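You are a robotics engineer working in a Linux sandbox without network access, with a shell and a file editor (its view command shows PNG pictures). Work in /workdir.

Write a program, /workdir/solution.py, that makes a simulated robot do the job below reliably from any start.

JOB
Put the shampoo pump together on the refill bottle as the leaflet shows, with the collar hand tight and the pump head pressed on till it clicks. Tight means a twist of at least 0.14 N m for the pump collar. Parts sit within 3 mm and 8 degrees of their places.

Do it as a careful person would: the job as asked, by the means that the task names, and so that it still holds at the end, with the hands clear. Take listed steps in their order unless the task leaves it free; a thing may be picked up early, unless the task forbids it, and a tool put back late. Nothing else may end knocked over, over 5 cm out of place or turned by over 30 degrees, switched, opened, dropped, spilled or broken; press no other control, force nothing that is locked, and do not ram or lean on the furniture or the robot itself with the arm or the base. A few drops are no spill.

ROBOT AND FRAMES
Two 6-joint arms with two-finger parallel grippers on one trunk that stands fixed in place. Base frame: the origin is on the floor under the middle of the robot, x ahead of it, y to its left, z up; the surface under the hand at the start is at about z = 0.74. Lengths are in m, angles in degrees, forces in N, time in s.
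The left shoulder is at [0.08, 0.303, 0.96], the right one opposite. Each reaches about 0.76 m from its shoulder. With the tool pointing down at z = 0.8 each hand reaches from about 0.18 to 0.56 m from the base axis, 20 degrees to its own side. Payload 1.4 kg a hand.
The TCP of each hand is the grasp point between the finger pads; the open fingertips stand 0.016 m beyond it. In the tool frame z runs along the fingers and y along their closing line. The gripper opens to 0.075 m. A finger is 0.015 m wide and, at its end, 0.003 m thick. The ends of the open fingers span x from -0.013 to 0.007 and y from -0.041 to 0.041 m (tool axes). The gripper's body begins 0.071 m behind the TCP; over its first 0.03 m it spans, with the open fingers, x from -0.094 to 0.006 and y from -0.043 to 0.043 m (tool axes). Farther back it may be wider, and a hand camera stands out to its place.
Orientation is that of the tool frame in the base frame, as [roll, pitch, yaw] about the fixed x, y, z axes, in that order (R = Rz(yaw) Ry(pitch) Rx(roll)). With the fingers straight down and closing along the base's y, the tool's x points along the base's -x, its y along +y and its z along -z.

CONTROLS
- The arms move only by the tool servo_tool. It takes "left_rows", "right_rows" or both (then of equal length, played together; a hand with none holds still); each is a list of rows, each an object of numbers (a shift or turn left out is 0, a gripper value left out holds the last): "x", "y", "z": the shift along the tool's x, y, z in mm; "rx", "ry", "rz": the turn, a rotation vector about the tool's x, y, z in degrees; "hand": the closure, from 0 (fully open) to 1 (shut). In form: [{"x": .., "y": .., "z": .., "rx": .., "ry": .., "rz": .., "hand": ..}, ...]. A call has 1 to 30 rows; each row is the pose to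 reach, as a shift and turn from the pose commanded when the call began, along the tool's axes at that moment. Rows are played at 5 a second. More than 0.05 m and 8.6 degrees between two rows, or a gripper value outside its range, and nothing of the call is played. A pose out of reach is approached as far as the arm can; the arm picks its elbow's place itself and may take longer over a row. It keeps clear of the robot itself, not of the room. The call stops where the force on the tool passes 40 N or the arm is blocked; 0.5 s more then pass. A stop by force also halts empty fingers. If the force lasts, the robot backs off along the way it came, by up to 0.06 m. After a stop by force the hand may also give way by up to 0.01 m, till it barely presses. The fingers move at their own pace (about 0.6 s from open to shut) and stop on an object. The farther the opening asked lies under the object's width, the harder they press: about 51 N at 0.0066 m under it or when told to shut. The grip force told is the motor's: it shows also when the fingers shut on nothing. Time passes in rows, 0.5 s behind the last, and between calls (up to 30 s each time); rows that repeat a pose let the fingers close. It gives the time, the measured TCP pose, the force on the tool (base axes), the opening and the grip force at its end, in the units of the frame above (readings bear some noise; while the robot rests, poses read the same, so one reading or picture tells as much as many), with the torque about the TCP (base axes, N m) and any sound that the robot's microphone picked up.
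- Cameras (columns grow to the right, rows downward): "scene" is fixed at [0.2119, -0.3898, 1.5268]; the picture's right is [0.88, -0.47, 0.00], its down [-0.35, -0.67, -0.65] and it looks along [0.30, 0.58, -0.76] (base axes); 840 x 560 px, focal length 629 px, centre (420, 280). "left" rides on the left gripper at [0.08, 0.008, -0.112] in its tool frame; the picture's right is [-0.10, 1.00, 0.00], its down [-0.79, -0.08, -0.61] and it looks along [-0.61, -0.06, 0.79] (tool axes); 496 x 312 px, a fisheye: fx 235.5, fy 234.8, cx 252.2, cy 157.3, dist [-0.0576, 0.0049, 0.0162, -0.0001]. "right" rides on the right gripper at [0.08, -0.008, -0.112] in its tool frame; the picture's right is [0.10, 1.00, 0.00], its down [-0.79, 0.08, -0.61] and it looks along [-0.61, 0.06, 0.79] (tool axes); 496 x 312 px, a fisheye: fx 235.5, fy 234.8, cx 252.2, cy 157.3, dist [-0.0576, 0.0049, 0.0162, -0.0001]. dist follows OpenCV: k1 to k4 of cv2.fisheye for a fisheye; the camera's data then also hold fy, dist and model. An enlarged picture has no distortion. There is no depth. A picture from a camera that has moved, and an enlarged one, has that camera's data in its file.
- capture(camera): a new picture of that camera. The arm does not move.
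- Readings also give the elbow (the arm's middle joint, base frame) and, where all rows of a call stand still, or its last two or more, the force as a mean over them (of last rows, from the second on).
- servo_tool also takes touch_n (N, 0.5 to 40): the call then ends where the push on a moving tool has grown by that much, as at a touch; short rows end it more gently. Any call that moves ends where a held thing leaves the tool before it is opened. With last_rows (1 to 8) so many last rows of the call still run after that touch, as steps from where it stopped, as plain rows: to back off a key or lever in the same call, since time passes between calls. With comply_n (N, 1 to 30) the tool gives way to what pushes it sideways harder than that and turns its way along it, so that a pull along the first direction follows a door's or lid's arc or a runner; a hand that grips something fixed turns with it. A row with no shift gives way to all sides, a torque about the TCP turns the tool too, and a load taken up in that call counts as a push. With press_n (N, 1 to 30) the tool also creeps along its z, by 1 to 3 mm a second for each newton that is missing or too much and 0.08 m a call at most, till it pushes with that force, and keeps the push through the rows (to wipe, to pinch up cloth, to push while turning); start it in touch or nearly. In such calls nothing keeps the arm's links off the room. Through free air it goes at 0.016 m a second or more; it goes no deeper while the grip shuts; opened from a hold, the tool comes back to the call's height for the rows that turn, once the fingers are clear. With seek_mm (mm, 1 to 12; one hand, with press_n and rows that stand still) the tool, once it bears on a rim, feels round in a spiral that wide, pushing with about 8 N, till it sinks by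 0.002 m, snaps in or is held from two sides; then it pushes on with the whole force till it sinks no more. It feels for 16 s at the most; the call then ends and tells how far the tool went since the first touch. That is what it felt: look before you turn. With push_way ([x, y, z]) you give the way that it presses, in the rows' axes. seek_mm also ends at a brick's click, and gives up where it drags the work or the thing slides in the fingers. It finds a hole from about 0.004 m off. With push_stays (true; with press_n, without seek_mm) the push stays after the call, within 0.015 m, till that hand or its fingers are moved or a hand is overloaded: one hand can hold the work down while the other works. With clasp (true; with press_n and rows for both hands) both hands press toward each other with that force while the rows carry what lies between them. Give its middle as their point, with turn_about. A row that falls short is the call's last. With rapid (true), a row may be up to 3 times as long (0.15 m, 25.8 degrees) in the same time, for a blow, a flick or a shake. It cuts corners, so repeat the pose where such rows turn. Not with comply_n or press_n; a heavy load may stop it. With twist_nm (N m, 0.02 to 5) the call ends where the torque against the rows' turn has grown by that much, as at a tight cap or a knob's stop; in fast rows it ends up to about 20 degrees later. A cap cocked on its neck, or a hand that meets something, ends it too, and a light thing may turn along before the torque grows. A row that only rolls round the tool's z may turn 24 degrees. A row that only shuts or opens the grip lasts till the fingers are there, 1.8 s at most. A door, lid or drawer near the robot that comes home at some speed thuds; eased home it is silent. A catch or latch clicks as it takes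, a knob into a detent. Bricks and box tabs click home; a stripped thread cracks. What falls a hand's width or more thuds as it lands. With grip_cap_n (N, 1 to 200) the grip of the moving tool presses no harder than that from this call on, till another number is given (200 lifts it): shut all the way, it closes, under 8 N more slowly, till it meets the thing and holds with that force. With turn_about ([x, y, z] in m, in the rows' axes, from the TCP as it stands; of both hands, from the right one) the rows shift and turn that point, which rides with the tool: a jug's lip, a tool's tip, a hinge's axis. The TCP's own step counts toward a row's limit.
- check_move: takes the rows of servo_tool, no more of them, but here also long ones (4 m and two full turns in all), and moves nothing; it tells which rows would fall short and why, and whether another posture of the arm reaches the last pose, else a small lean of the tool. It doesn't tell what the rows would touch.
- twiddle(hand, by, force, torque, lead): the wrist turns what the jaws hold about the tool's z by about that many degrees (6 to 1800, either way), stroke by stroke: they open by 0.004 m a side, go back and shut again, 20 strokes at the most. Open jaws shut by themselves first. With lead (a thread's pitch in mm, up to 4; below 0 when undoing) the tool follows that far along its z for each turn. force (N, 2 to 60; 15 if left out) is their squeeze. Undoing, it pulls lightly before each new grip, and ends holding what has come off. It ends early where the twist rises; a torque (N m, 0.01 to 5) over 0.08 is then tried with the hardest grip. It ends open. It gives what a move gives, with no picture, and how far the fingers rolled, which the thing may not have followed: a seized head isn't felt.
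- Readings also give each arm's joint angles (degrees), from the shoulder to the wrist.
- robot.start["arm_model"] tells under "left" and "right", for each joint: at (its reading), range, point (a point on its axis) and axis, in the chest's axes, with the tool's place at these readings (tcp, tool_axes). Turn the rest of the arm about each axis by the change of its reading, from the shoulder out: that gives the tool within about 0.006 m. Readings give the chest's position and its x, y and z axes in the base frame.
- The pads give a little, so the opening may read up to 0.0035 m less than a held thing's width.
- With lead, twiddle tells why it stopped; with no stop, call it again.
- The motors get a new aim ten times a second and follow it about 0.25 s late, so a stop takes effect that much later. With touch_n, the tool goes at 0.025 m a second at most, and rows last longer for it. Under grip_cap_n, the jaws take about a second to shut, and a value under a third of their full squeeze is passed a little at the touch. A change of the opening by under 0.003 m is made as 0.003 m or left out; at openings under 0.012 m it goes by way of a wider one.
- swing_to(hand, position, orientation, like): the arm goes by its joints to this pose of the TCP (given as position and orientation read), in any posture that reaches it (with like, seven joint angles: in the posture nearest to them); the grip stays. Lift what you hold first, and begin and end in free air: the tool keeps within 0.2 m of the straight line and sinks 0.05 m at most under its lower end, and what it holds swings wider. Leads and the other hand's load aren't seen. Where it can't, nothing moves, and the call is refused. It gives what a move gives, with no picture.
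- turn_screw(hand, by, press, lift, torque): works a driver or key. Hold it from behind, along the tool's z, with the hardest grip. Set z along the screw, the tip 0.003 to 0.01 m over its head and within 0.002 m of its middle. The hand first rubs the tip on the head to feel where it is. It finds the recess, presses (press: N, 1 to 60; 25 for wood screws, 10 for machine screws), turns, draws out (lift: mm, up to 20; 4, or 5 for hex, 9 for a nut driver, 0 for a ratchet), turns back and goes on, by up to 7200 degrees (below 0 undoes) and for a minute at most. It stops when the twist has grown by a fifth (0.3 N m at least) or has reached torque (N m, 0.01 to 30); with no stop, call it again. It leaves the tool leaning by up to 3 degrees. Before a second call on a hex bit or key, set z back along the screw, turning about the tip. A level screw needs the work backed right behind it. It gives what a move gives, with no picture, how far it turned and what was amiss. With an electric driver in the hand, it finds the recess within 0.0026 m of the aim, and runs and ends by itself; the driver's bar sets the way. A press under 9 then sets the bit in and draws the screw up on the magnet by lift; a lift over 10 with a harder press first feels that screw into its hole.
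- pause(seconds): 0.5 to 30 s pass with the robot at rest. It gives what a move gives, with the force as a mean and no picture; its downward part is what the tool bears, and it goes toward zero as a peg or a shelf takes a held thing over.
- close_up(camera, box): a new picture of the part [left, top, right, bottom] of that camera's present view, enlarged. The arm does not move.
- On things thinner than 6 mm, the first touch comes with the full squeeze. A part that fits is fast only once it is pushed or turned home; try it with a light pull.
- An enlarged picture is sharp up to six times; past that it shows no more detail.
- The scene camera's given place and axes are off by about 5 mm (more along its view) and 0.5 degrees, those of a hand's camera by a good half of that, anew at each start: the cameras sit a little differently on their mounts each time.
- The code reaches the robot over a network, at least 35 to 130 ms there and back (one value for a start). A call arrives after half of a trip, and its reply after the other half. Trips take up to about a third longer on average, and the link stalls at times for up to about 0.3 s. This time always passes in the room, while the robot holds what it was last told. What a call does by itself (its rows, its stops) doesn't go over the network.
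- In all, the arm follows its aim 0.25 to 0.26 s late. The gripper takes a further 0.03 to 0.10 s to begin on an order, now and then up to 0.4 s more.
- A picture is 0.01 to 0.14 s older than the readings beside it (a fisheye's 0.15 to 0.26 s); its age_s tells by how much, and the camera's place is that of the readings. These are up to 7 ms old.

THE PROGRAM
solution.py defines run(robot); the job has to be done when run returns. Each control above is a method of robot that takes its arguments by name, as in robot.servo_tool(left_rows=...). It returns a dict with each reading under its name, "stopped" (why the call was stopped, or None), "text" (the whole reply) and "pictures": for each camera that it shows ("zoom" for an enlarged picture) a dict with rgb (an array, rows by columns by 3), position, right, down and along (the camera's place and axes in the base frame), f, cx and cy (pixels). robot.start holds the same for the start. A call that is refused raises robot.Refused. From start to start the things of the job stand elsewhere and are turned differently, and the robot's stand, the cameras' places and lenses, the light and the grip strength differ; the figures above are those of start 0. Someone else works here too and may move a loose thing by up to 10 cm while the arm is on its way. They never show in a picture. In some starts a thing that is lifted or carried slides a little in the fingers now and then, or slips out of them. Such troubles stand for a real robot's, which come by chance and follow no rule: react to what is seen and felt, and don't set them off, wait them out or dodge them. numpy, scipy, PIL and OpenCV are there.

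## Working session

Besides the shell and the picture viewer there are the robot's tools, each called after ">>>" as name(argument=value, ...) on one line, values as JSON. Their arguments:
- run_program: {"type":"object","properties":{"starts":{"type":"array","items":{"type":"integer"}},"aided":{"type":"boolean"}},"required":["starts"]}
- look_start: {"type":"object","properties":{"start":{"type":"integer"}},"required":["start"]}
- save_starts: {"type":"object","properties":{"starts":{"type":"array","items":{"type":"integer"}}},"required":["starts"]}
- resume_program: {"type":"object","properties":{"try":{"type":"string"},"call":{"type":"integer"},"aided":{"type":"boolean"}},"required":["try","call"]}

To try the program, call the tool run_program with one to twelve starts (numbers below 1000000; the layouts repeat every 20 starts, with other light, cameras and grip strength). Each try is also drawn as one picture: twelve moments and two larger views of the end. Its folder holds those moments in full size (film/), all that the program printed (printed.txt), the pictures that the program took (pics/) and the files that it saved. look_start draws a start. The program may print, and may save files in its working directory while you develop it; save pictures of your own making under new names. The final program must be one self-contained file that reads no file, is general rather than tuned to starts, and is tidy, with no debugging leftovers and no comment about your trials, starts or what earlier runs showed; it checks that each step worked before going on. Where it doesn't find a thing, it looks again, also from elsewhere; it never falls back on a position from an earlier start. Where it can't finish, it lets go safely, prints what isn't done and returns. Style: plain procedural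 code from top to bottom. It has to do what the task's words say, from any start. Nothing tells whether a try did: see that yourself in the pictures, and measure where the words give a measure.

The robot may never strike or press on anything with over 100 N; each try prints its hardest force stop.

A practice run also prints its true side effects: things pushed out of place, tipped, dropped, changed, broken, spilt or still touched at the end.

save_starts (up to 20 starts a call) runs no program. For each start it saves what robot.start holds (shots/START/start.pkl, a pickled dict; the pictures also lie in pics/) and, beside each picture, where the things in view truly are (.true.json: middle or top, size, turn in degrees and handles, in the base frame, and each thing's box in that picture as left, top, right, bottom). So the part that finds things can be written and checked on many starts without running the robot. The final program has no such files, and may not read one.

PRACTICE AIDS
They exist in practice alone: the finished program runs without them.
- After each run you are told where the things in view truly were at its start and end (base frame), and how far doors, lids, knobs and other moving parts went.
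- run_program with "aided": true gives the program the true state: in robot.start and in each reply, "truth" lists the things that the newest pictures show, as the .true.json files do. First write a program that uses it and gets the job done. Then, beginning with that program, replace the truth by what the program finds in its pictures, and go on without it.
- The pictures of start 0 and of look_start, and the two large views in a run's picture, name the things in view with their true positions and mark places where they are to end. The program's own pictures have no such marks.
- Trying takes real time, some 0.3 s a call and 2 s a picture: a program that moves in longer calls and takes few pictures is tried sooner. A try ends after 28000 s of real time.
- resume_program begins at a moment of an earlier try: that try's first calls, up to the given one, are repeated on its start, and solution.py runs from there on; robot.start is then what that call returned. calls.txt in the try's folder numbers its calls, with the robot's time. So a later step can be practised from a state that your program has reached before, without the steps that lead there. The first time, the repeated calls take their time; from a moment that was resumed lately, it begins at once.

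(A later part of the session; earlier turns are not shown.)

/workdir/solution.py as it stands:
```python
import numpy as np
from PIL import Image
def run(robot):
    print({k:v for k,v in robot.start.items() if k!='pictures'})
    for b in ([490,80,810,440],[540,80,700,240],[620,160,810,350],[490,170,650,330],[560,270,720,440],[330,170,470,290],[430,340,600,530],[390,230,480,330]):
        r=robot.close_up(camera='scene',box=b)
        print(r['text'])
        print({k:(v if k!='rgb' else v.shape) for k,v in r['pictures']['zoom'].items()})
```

View /workdir/pics/sv0.png

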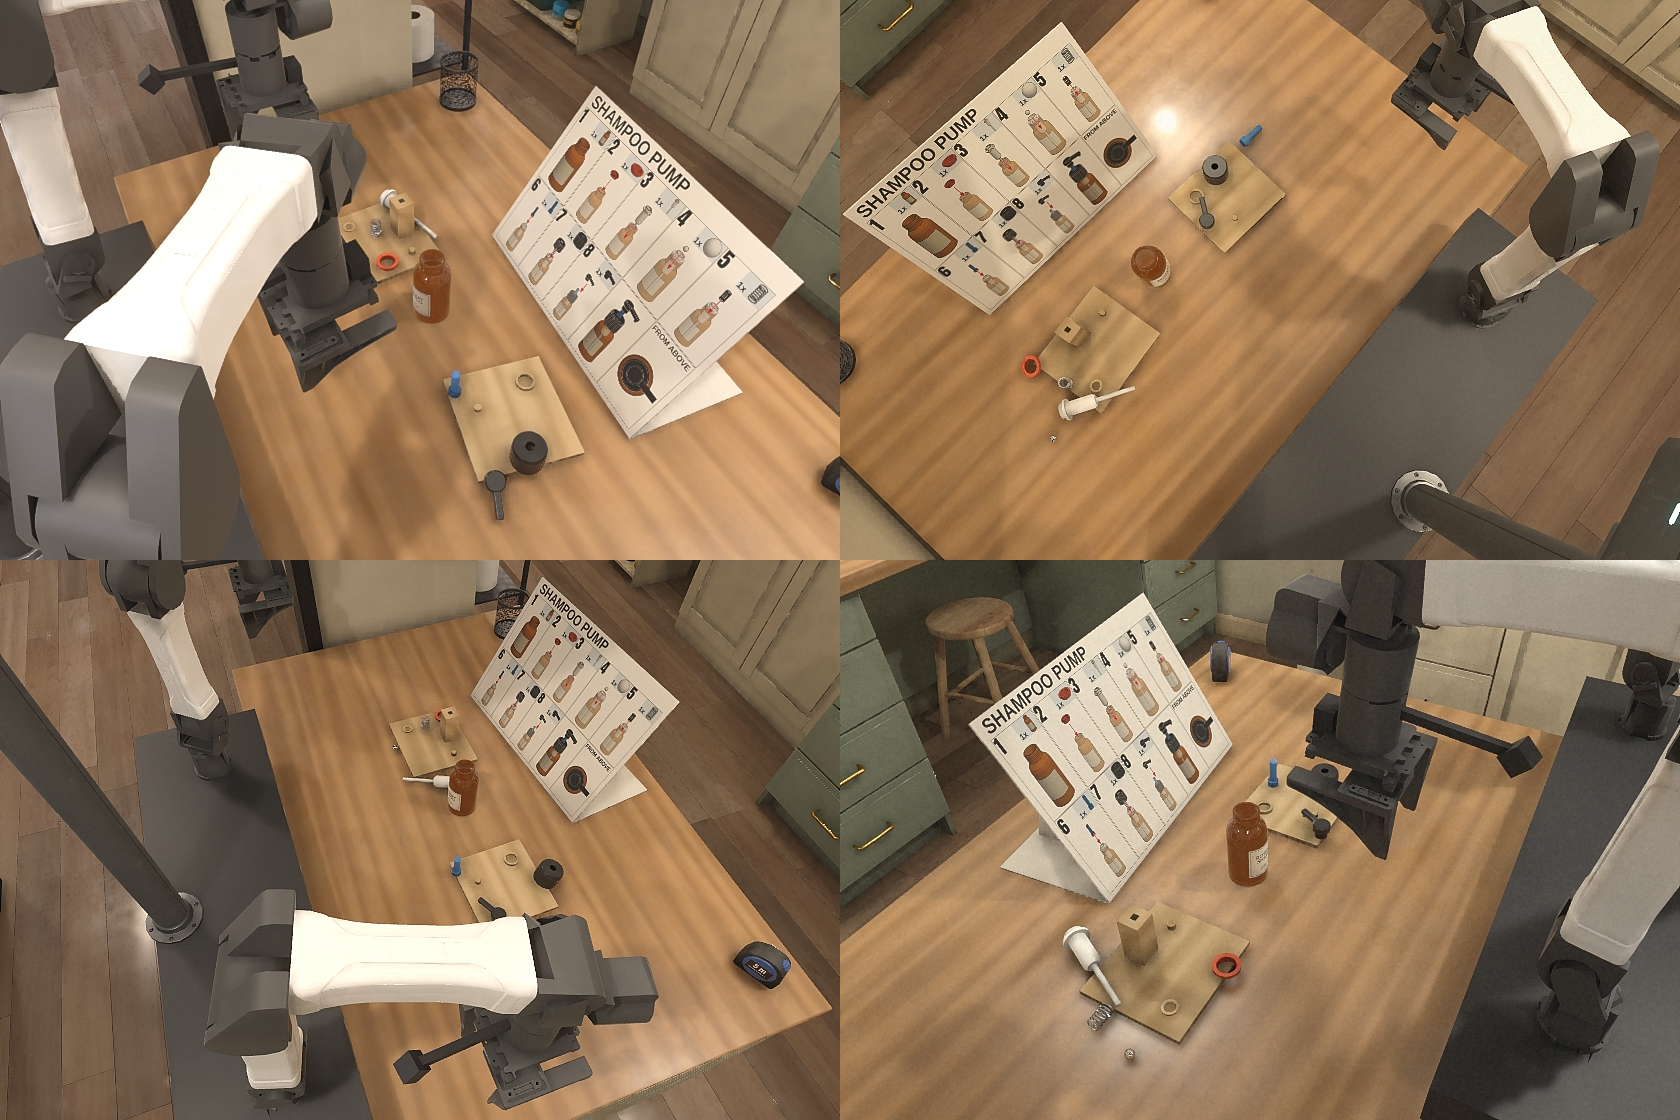

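View /workdir/pics/sv1.png

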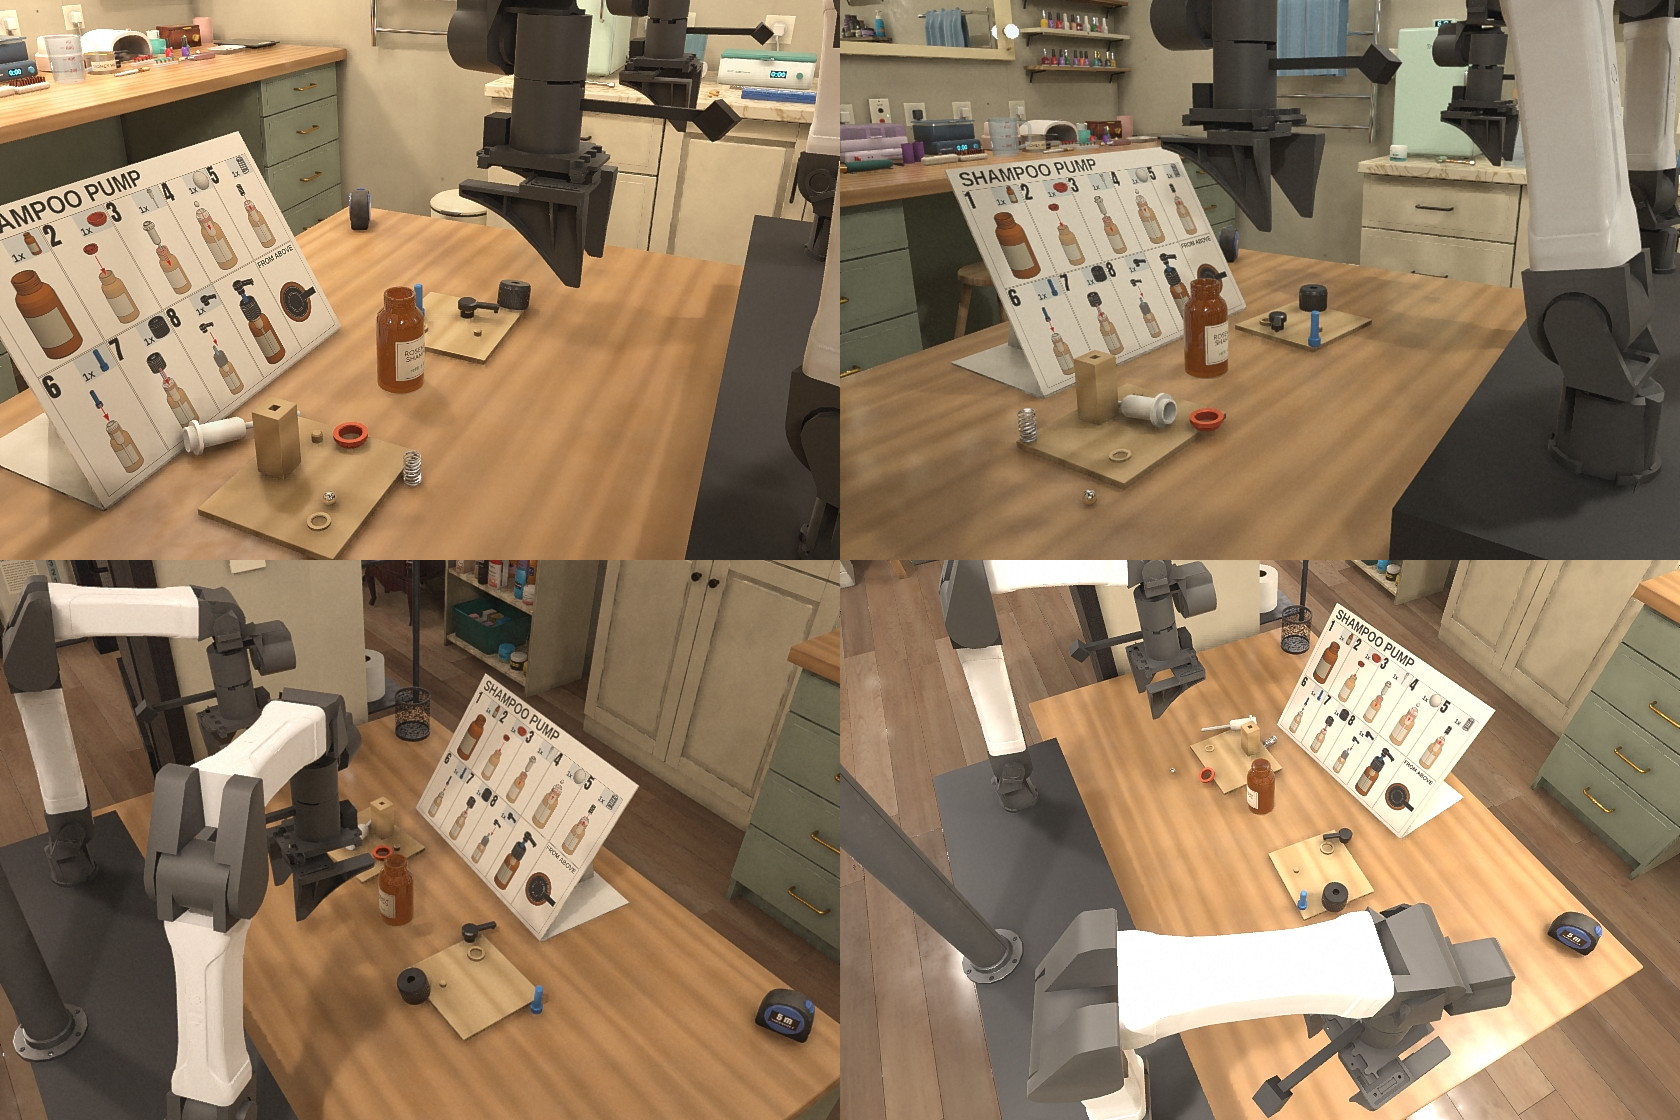

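View /workdir/pics/sv2.png

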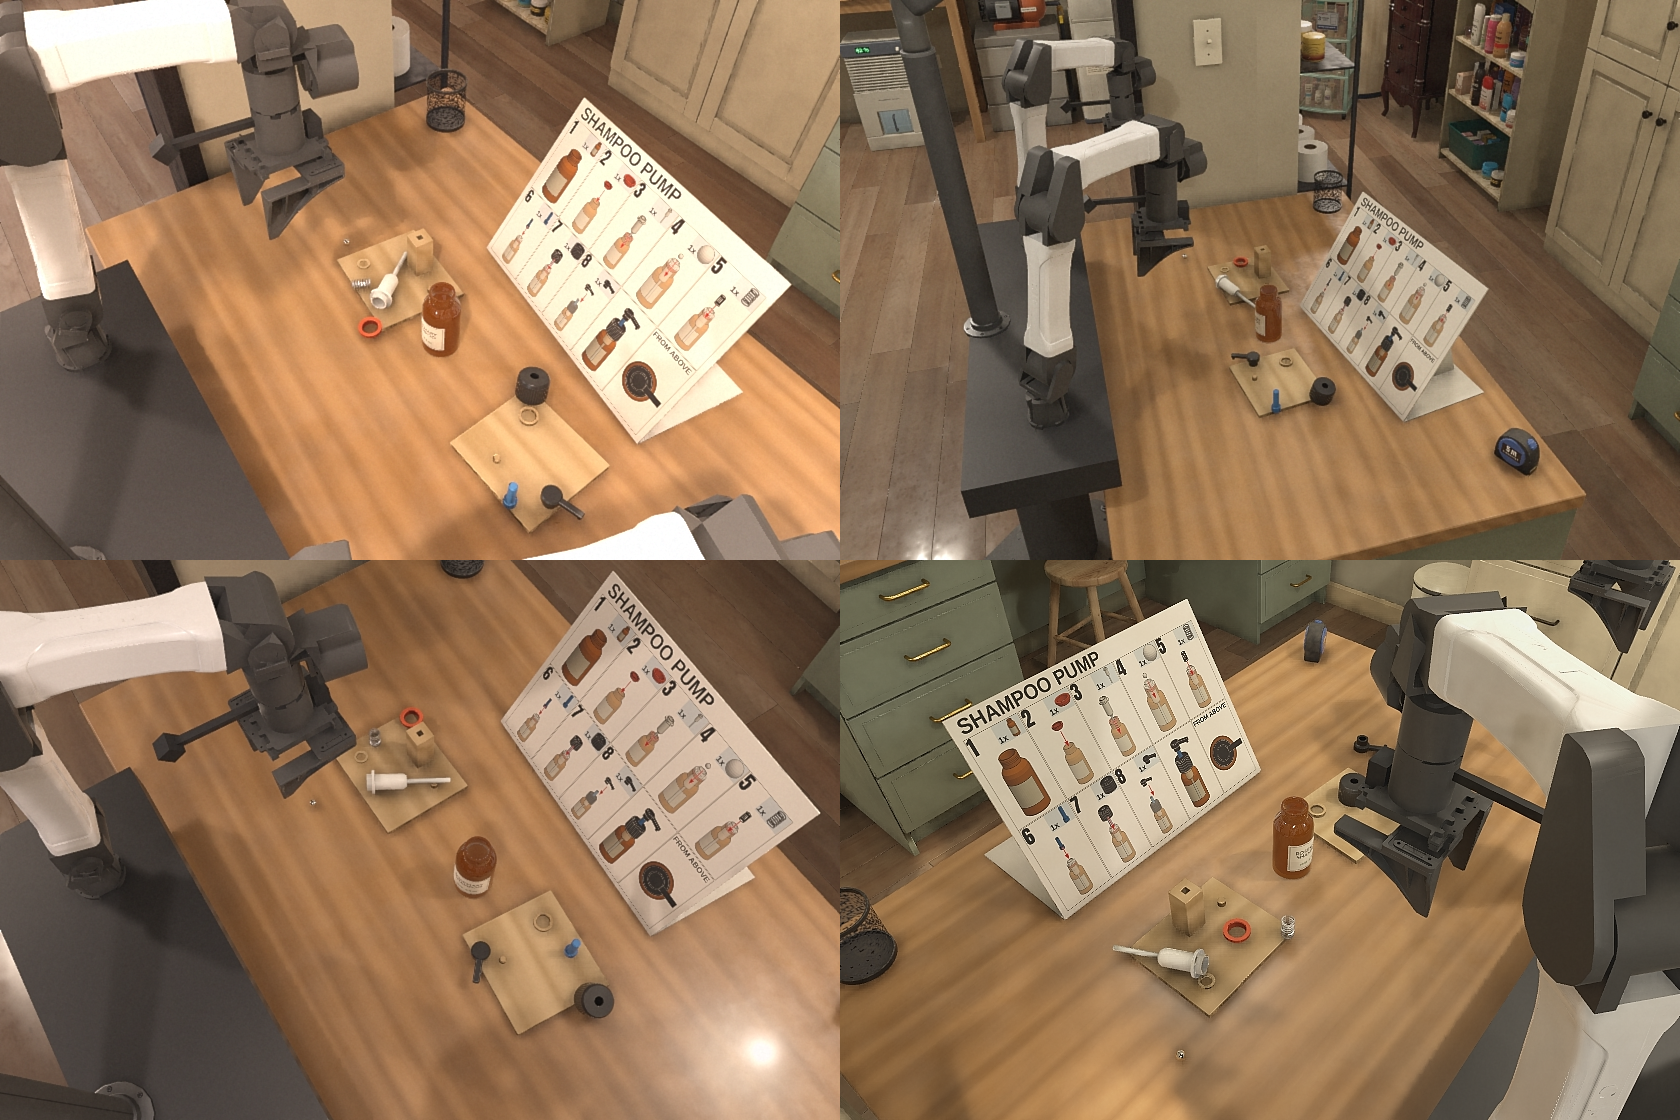

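View /workdir/pics/sv3.png

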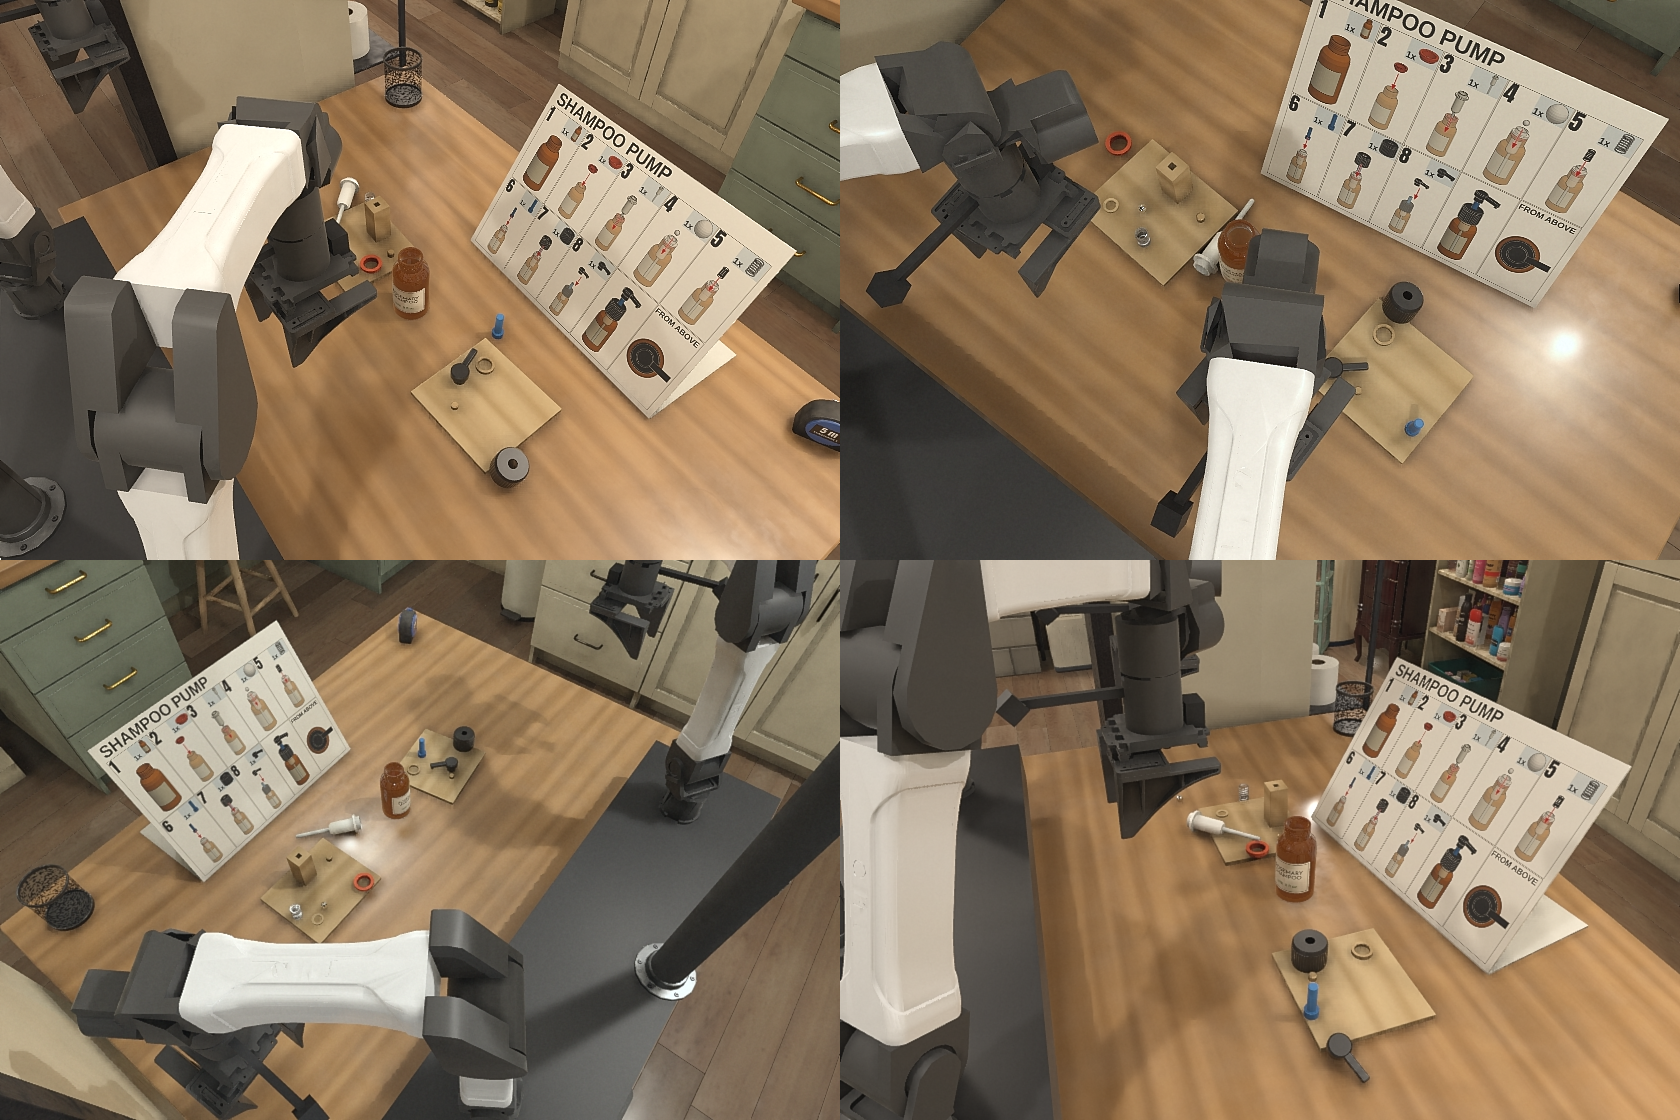

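View /workdir/pics/sv4.png

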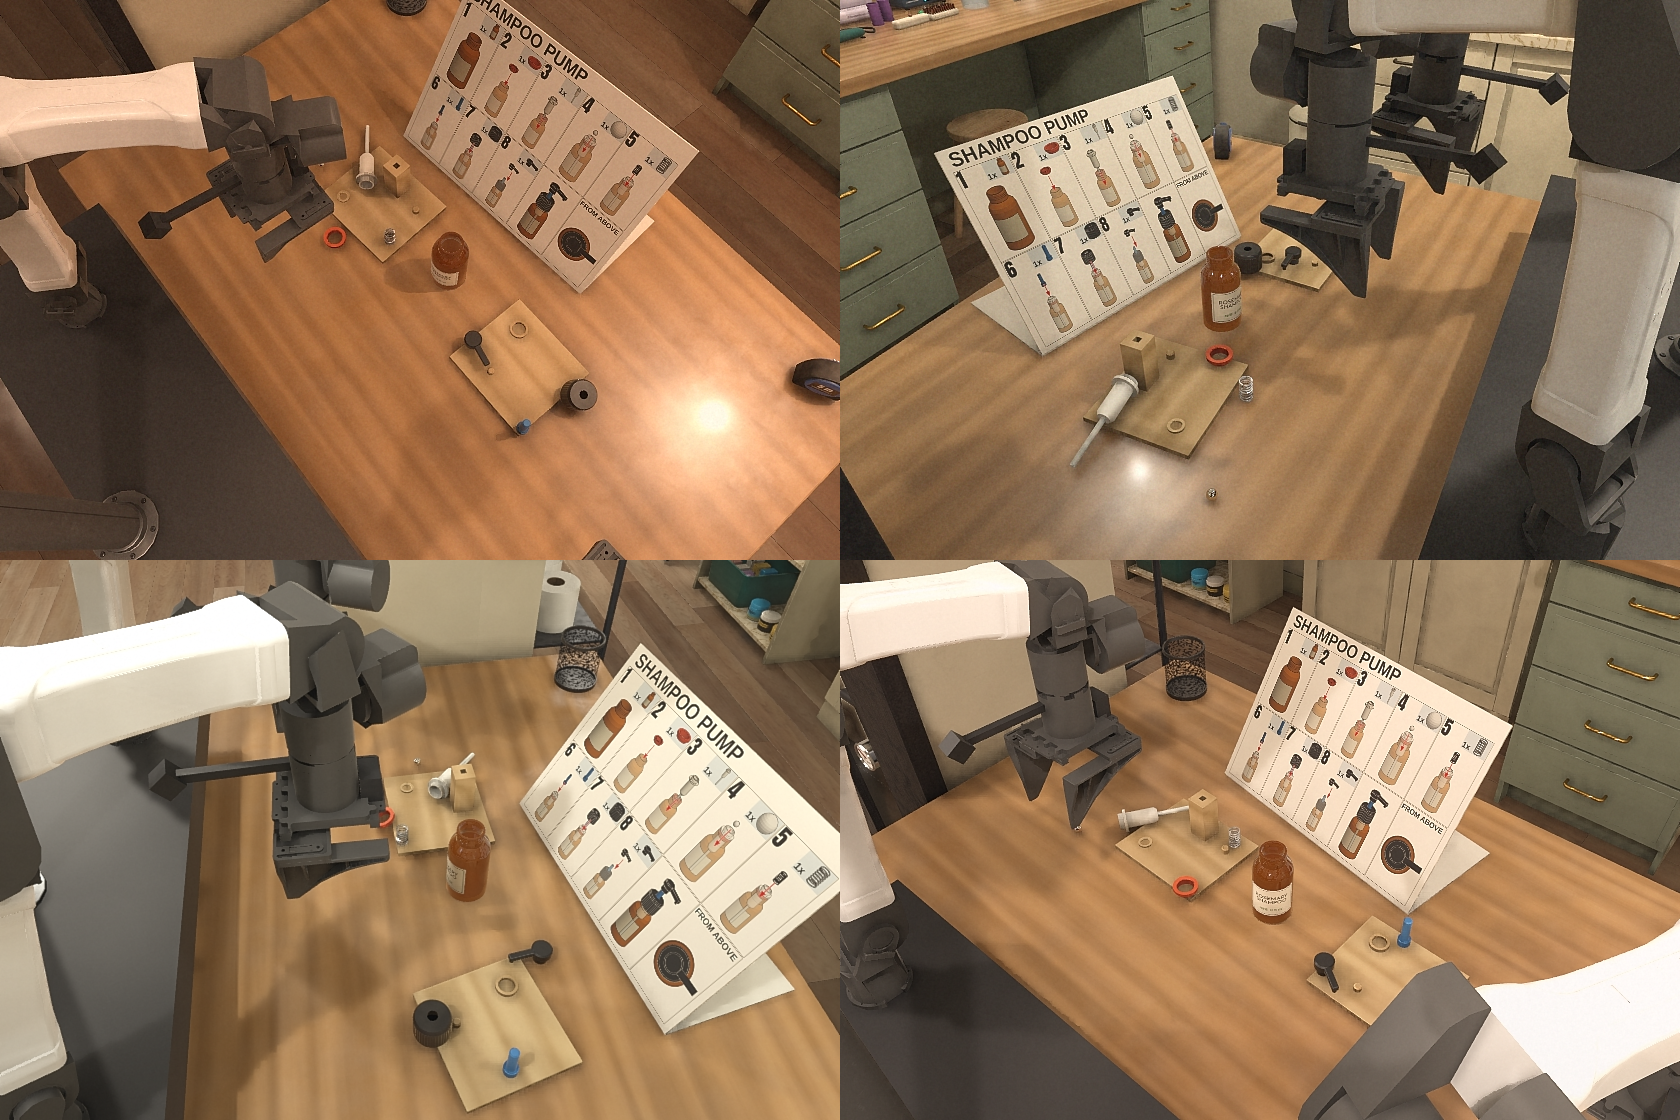

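```bash
mkdir -p /workdir/dev; cd /workdir; cat > dev/kin.py <<'E'
import numpy as np
from scipy.spatial.transform import Rotation as Rot
RAD=np.pi/180
SIDE={'left':1,'right':-1}
LO=np.array([-148,-88,2,-88,2,-118.]);HI=np.array([173,118,175,88,178,118.])
UP,FORE,BEND,WRIST,HAND,OFFX=0.264,0.2523,13.76,0.074,0.1663,0.044
def rot(v): return Rot.from_rotvec(v).as_matrix()
def pose(R=np.eye(3),p=(0,0,0)):
    T=np.eye(4);T[:3,:3]=R;T[:3,3]=p;return T
def rx(a): c,s=np.cos(a*RAD),np.sin(a*RAD);return np.array([[1,0,0],[0,c,-s],[0,s,c]])
def ry(a): c,s=np.cos(a*RAD),np.sin(a*RAD);return np.array([[c,0,s],[0,1,0],[-s,0,c]])
def rz(a): c,s=np.cos(a*RAD),np.sin(a*RAD);return np.array([[c,-s,0],[s,c,0],[0,0,1]])
def chain(hand,q):
    s=SIDE[hand]
    R=rz(-s*q[0]);p0=np.array([0.06,0.3*s,0.96]);p1=p0+R@[0.02,0,0]
    ax=[np.array([0,0,-s*1.]),R[:,1],R[:,1],R[:,1]]
    p2=p1+R@ry(q[1])@[0,0,UP];p3=p2+R@ry(q[1]+q[2]-BEND)@[0,0,FORE]
    R=R@ry(q[1]+q[2]+q[3]);p4=p3+R@[0,0,WRIST]
    ax.append(-s*R[:,0]);R=R@rx(-s*(q[4]-90));ax.append(-s*R[:,2]);R=R@rz(-s*q[5])
    return pose(R,p4+R@[OFFX,0,HAND]),np.array([p0,p1,p2,p3,p4,p4]),np.array(ax)
def fk(hand,q): return chain(hand,q)[0]
def ik(hand,T):
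    s=SIDE[hand];R=T[:3,:3];w=T[:3,3]-R@[OFFX,0,HAND]-[0.06,0.3*s,0.96]
    a=np.degrees(np.arctan2(w[1],w[0]));z=rz(-a)@R[:,2]
    pitch=np.degrees(np.arctan2(z[0],z[2]))%360;lean=np.degrees(np.arcsin(np.clip(z[1],-1,1)))
    r=np.hypot(w[0],w[1])-0.02-WRIST*np.sin(pitch*RAD);h=w[2]-WRIST*np.cos(pitch*RAD)
    c=(r*r+h*h-UP**2-FORE**2)/(2*UP*FORE)
    if abs(c)>1: return None
    e=np.arccos(c);q2=np.degrees(np.arctan2(r,h)-np.arctan2(FORE*np.sin(e),UP+FORE*c));q3=np.degrees(e)+BEND
    M=(rz(a)@ry(pitch)@rx(-lean)).T@R
    return np.array([-s*a,q2,q3,pitch-q2-q3,90+s*lean,-s*np.degrees(np.arctan2(M[1,0],M[0,0]))])
def reading(r,h):
    return pose(Rot.from_euler('xyz',r[h+'_orientation'],degrees=True).as_matrix(),r[h+'_position'])
def joints(r,h): return np.delete(np.array(r[h+'_joint angles'],float),2)
E
cat > dev/t1.py <<'E'
import pickle;from kin import *
np.set_printoptions(precision=2,suppress=True)
for i in range(8):
    s=pickle.load(open(f'../shots/{i}/start.pkl','rb'))
    for h in SIDE:
        q=np.delete(s['arm_model'][h]['at'],2);T=fk(h,q);M=reading(s,h)
        p=s['pictures'][h];C=pose(np.c_[p['right'],p['down'],p['along']],p['position']);D=np.linalg.inv(T)@C
        print(h,(T[:3,3]-M[:3,3])*1e3,Rot.from_matrix(T[:3,:3].T@M[:3,:3]).as_rotvec()/RAD,ik(h,M)-q,D[:3,3]*1e3,Rot.from_matrix(D[:3,:3]).as_rotvec()/RAD,p['cx'],p['dist'][0])
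E
cd dev; python3 t1.py; python3 -c "
import cv2,numpy,scipy;print(cv2.__version__,numpy.__version__,scipy.__version__, hasattr(cv2,'SIFT_create'))
import matplotlib"; which gcc g++
```

```text
left [ 0.03 -0.03  0.11] [-0.   -0.01 -0.01] [-0.01 -0.01  0.04 -0.03  0.    0.  ] [  80.25    8.   -111.53] [-28.46 -31.4   91.76] 252.2 -0.0576
right [ 0.05 -0.    0.09] [-0.02 -0.    0.02] [-0.   -0.03  0.06 -0.05 -0.01  0.02] [  80.38   -7.45 -112.27] [-30.59 -27.74  81.09] 252.2 -0.0576
left [ 0.03  0.01 -0.  ] [-0.04  0.04 -0.03] [ 0.03 -0.    0.01 -0.    0.06  0.05] [  79.94    8.01 -111.63] [-28.46 -31.36  91.7 ] 252.2 -0.0576
right [ 0.12 -0.08 -0.17] [-0.04  0.04 -0.01] [-0.01  0.02 -0.06  0.09 -0.02 -0.02] [  79.81   -7.47 -112.13] [-30.57 -27.7   81.04] 252.2 -0.0576
left [-0.14  0.22 -0.13] [-0.02 -0.05  0.  ] [ 0.04 -0.06  0.03 -0.01 -0.02  0.03] [  80.02    7.41 -111.42] [-28.41 -31.25  91.76] 252.2 -0.0576
right [ 0.19  0.22 -0.01] [-0.05  0.01 -0.03] [-0.07 -0.01  0.01  0.02 -0.04 -0.1 ] [  80.82   -8.32 -112.23] [-30.54 -27.61  81.09] 252.2 -0.0576
left [-0.12  0.06 -0.14] [-0.01 -0.02 -0.03] [ 0.02  0.01 -0.05  0.01  0.01  0.04] [  80.1     7.86 -111.53] [-28.44 -31.41  91.65] 252.2 -0.0576
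right [ 0.08  0.01 -0.22] [ 0.02 -0.04  0.01] [ 0.   -0.05  0.    0.01  0.01  0.01] [  79.73   -7.1  -112.35] [-30.56 -27.76  80.99] 252.2 -0.0576
left [ 0.16 -0.03 -0.07] [-0.02 -0.01  0.01] [ 0.02 -0.04  0.02  0.01  0.02  0.01] [  80.6     8.08 -111.45] [-28.36 -31.45  91.75] 252.2 -0.0576
right [ 0.03 -0.03  0.02] [-0.05 -0.01 -0.02] [-0.02  0.   -0.    0.01 -0.05 -0.04] [  80.53   -7.16 -112.18] [-30.48 -27.78  81.09] 252.2 -0.0576
left [ 0.25 -0.17  0.02] [-0.03 -0.02 -0.02] [-0.01 -0.07  0.09 -0.03  0.04  0.01] [  79.72    8.04 -111.54] [-28.42 -31.3   91.69] 252.2 -0.0576
right [0.22 0.04 0.08] [-0.01  0.01  0.06] [-0.03 -0.03  0.05 -0.01 -0.    0.03] [  79.57   -8.06 -112.11] [-30.57 -27.65  81.02] 252.2 -0.0576
left [ 0.03 -0.24 -0.18] [-0.01  0.02  0.01] [-0.04  0.01 -0.05  0.06  0.   -0.05] [  79.98    7.82 -111.6 ] [-28.56 -31.33  91.72] 252.2 -0.0576
right [ 0.04 -0.    0.04] [-0.04  0.01 -0.01] [-0.01 -0.03  0.05 -0.04 -0.04 -0.02] [  79.38   -8.08 -112.14] [-30.66 -27.72  81.07] 252.2 -0.0576
left [-0.05 -0.19  0.05] [ 0.    0.02 -0.02] [-0.04  0.02 -0.01  0.01 -0.   -0.02] [  80.13    7.84 -111.31] [-28.49 -31.31  91.8 ] 252.2 -0.0576
right [ 0.18 -0.22 -0.08] [ 0.04 -0.02  0.01] [ 0.05 -0.08  0.06 -0.02  0.03  0.06] [  80.27   -7.29 -112.11] [-30.65 -27.67  81.11] 252.2 -0.0576
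4.12.0 2.3.5 1.16.1 TrueTraceback (most recent call last):
  File "<string>", line 3, in <module>
    import matplotlib
ModuleNotFoundError: No module named 'matplotlib'
which: no gcc in (/usr/local/sbin:/usr/local/bin:/usr/sbin:/usr/bin:/sbin:/bin)
which: no g++ in (/usr/local/sbin:/usr/local/bin:/usr/sbin:/usr/bin:/sbin:/bin)
```

```bash
cd /workdir; cat > dev/e1.py <<'E'
import time,os,pickle
np.set_printoptions(precision=2,suppress=True,linewidth=200)
def show(r,h,T,tag=''):
    M=reading(r,h);qc=ik(h,T)
    print(tag,'t',r['time'],'dp',(M[:3,3]-T[:3,3])*1e3,'dr',Rot.from_matrix(M[:3,:3]@T[:3,:3].T).as_rotvec()/RAD,'dq',ik(h,M)-qc,'F',r[h+'_force'],r[h+'_wrist_torque'],r['stopped'])
def swing(robot,h,q):
    T=fk(h,q)
    return robot.swing_to(hand=h,position=T[:3,3].tolist(),orientation=Rot.from_matrix(T[:3,:3]).as_euler('xyz',degrees=True).tolist(),like=np.insert(q,2,0).tolist()),T
def run(robot):
    print(os.getcwd(),os.listdir('.'))
    h='left'
    T=pose(rz(180)@rx(180)@ry(-10),[0.45,0.25,0.90])
    q=ik(h,T);print(q)
    t=time.time();r,T=swing(robot,h,q);print(r['text'],time.time()-t,r.keys());show(r,h,T)
    r=robot.pause(seconds=1);show(r,h,T)
    t=time.time();r=robot.capture(camera=h);print(r['text'],time.time()-t,r.keys())
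    t=time.time();r=robot.close_up(camera=h,box=[210,130,293,182]);print(r['text'],time.time()-t,{k:(v if k!='rgb' else v.shape) for k,v in r['pictures']['zoom'].items()})
    t=time.time();r=robot.close_up(camera=h,box=[130,80,370,240]);print(r['text'],time.time()-t,{k:(v if k!='rgb' else v.shape) for k,v in r['pictures']['zoom'].items()})
    t=time.time();r=robot.close_up(camera=h,box=[20,20,100,100]);print(r['text'],time.time()-t,{k:(v if k!='rgb' else v.shape) for k,v in r['pictures']['zoom'].items()})
    for ax,i in (('x',0),('y',1),('z',2)):
        for d in [1]*6+[-1]*10+[10,-10,4]:
            t=time.time();r=robot.servo_tool(left_rows=[{ax:d}])
            v=np.zeros(3);v[i]=d/1e3;T=T@pose(p=v);show(r,h,T,f'{ax}{d} {time.time()-t:.2f}')
    print(r['text'],r.get('pictures',{}).keys())
E
cat dev/kin.py dev/e1.py > solution.py
```

```text
(no output)
```

>>> run_program(starts=[0])

```text
start 0: the program ran to its end; ended at 49 s after 63 calls; force stops 0; side effects: none; picture: runs/003_start0/film.png
truly, at the start (base frame, m): refill bottle middle [0.518, 0.146, 0.801], turned -103.0 degrees; neck seal middle [0.496, 0.26, 0.753], turned 87.0 degrees; pump barrel middle [0.58, 0.337, 0.759], turned -163.0 degrees; pump spring middle [0.511, 0.335, 0.763], turned 21.0 degrees; piston middle [0.471, -0.007, 0.773], turned -134.0 degrees; pump collar middle [0.505, -0.138, 0.766], turned 87.0 degrees; pump head middle [0.441, -0.161, 0.752], turned -112.0 degrees; valve board middle [0.515, 0.32, 0.78], turned -90.0 degrees; plunger board middle [0.523, -0.073, 0.748], turned -103.0 degrees
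truly, at the end (base frame, m): refill bottle middle [0.518, 0.146, 0.801], turned -103.0 degrees; neck seal middle [0.496, 0.26, 0.753], turned 87.0 degrees; pump barrel middle [0.58, 0.337, 0.759], turned -163.0 degrees; valve ball middle [0.468, 0.438, 0.746], turned -165.0 degrees; pump spring middle [0.511, 0.335, 0.763], turned 21.0 degrees; piston middle [0.471, -0.007, 0.773], turned -134.0 degrees; pump collar middle [0.505, -0.138, 0.766], turned 87.0 degrees; pump head middle [0.441, -0.161, 0.752], turned -112.0 degrees; valve board middle [0.515, 0.32, 0.78], turned -90.0 degrees; plunger board middle [0.523, -0.073, 0.748], turned -103.0 degrees; shampoo pump leaflet middle [0.764, 0.02, 0.873], turned -96.0 degrees
0.4  -0.05] dq [-0.05 -0.26 -0.28  0.11 -0.26 -0.06] F [1.4, 0.0, 0.5] [-0.04, 0.03, -0.01] None
z-1 3.58 t 41.0 dp [ 1.38 -0.4   1.95] dr [-0.3  -0.4  -0.05] dq [-0.07 -0.18 -0.18 -0.08 -0.26 -0.08] F [1.0, 0.8, -0.3] [0.0, 0.02, -0.01] None
z-1 2.99 t 41.9 dp [ 1.55 -0.4   1.07] dr [-0.3  -0.4  -0.05] dq [-0.07 -0.1  -0.09 -0.24 -0.26 -0.08] F [-0.1, 0.2, -0.2] [-0.01, 0.0, 0.02] None
z-1 3.48 t 42.7 dp [ 1.23 -0.4   0.18] dr [-0.3  -0.3  -0.05] dq [-0.07 -0.04  0.02 -0.32 -0.27 -0.08] F [0.0, 0.2, -0.9] [-0.05, -0.04, 0.0] None
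z-1 2.91 t 43.5 dp [ 1.4 -0.4 -0.9] dr [-0.3  -0.3  -0.05] dq [-0.07  0.04  0.15 -0.52 -0.27 -0.08] F [-0.4, 0.2, -0.1] [-0.02, -0.02, 0.01] None
z-1 2.71 t 44.3 dp [ 0.87 -0.2  -1.48] dr [-0.3  -0.2  -0.05] dq [-0.1   0.04  0.29 -0.56 -0.29 -0.1 ] F [-0.1, 0.2, 0.5] [-0.03, -0.02, 0.02] None
z-1 2.97 t 45.1 dp [ 0.25 -0.3  -2.47] dr [-0.3   0.1  -0.05] dq [-0.09  0.23  0.23 -0.4  -0.33 -0.09] F [-1.0, 0.7, -0.4] [-0.02, 0.0, -0.01] None
z-1 3.85 t 45.9 dp [-0.08 -0.4  -3.25] dr [-0.2   0.2  -0.03] dq [-0.03  0.3   0.31 -0.43 -0.23 -0.03] F [0.2, 0.8, -0.6] [-0.01, -0.03, 0.03] None
z-1 2.96 t 46.7 dp [-0.61  0.4  -4.24] dr [-0.2   0.4   0.07] dq [-0.15  0.39  0.4  -0.42 -0.26 -0.04] F [-2.2, 0.4, -2.0] [-0.07, -0.04, -0.01] None
z10 3.18 t 47.5 dp [1.26 0.2  4.11] dr [-0.29 -0.5   0.05] dq [-0.15 -0.42 -0.31  0.2  -0.25 -0.06] F [3.2, -0.3, 1.2] [-0.02, 0.07, 0.05] None
z-10 3.18 t 48.3 dp [-3.41 -0.2  -5.64] dr [-0.2   0.9  -0.13] dq [-0.04  0.32  0.84 -0.29 -0.33 -0.12] F [2.1, 0.3, -0.4] [-0.02, -0.02, -0.01] None
z4 2.84 t 49.1 dp [-3.4 -0.3 -2.3] dr [-0.2   0.8  -0.13] dq [-0.02  0.09  0.41  0.27 -0.31 -0.1 ] F [0.3, 0.3, -0.2] [-0.02, 0.06, 0.01] None
time: 49.1
left_position: [0.4466, 0.2497, 0.8977]
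left_orientation: [-179.8, 9.2, 179.9]
left_force: [0.3, 0.3, -0.2]
left_wrist_torque: [-0.02, 0.06, 0.01]
left_grip_width: 0.0749
left_finger_force: 0.3
left_joint angles: [7.0, 28.8, 0.0, 86.2, 55.8, 90.9, 6.9]
left_elbow: [0.2061, 0.2822, 1.1909]
right_position: [0.2711, -0.0234, 0.9997]
right_orientation: [-179.2, -0.1, -179.7]
right_force: [0.2, -0.1, 0.0]
right_wrist_torque: [0.0, 0.01, -0.01]
right_grip_width: 0.0749
right_finger_force: 0.1
right_joint angles: [47.5, 24.6, 0.0, 70.1, 86.0, 90.5, 47.2]
right_elbow: [0.1479, -0.204, 1.1999]
left joints allow a turn about the tool's z of: [130.0, -110.0]
chest position: [0.0002, 0.0003, 0.9601]
chest axes: [[1.0, 0.0, 0.0], [0.0, 1.0, 0.0], [0.0, 0.0, 1.0]] dict_keys([])
```

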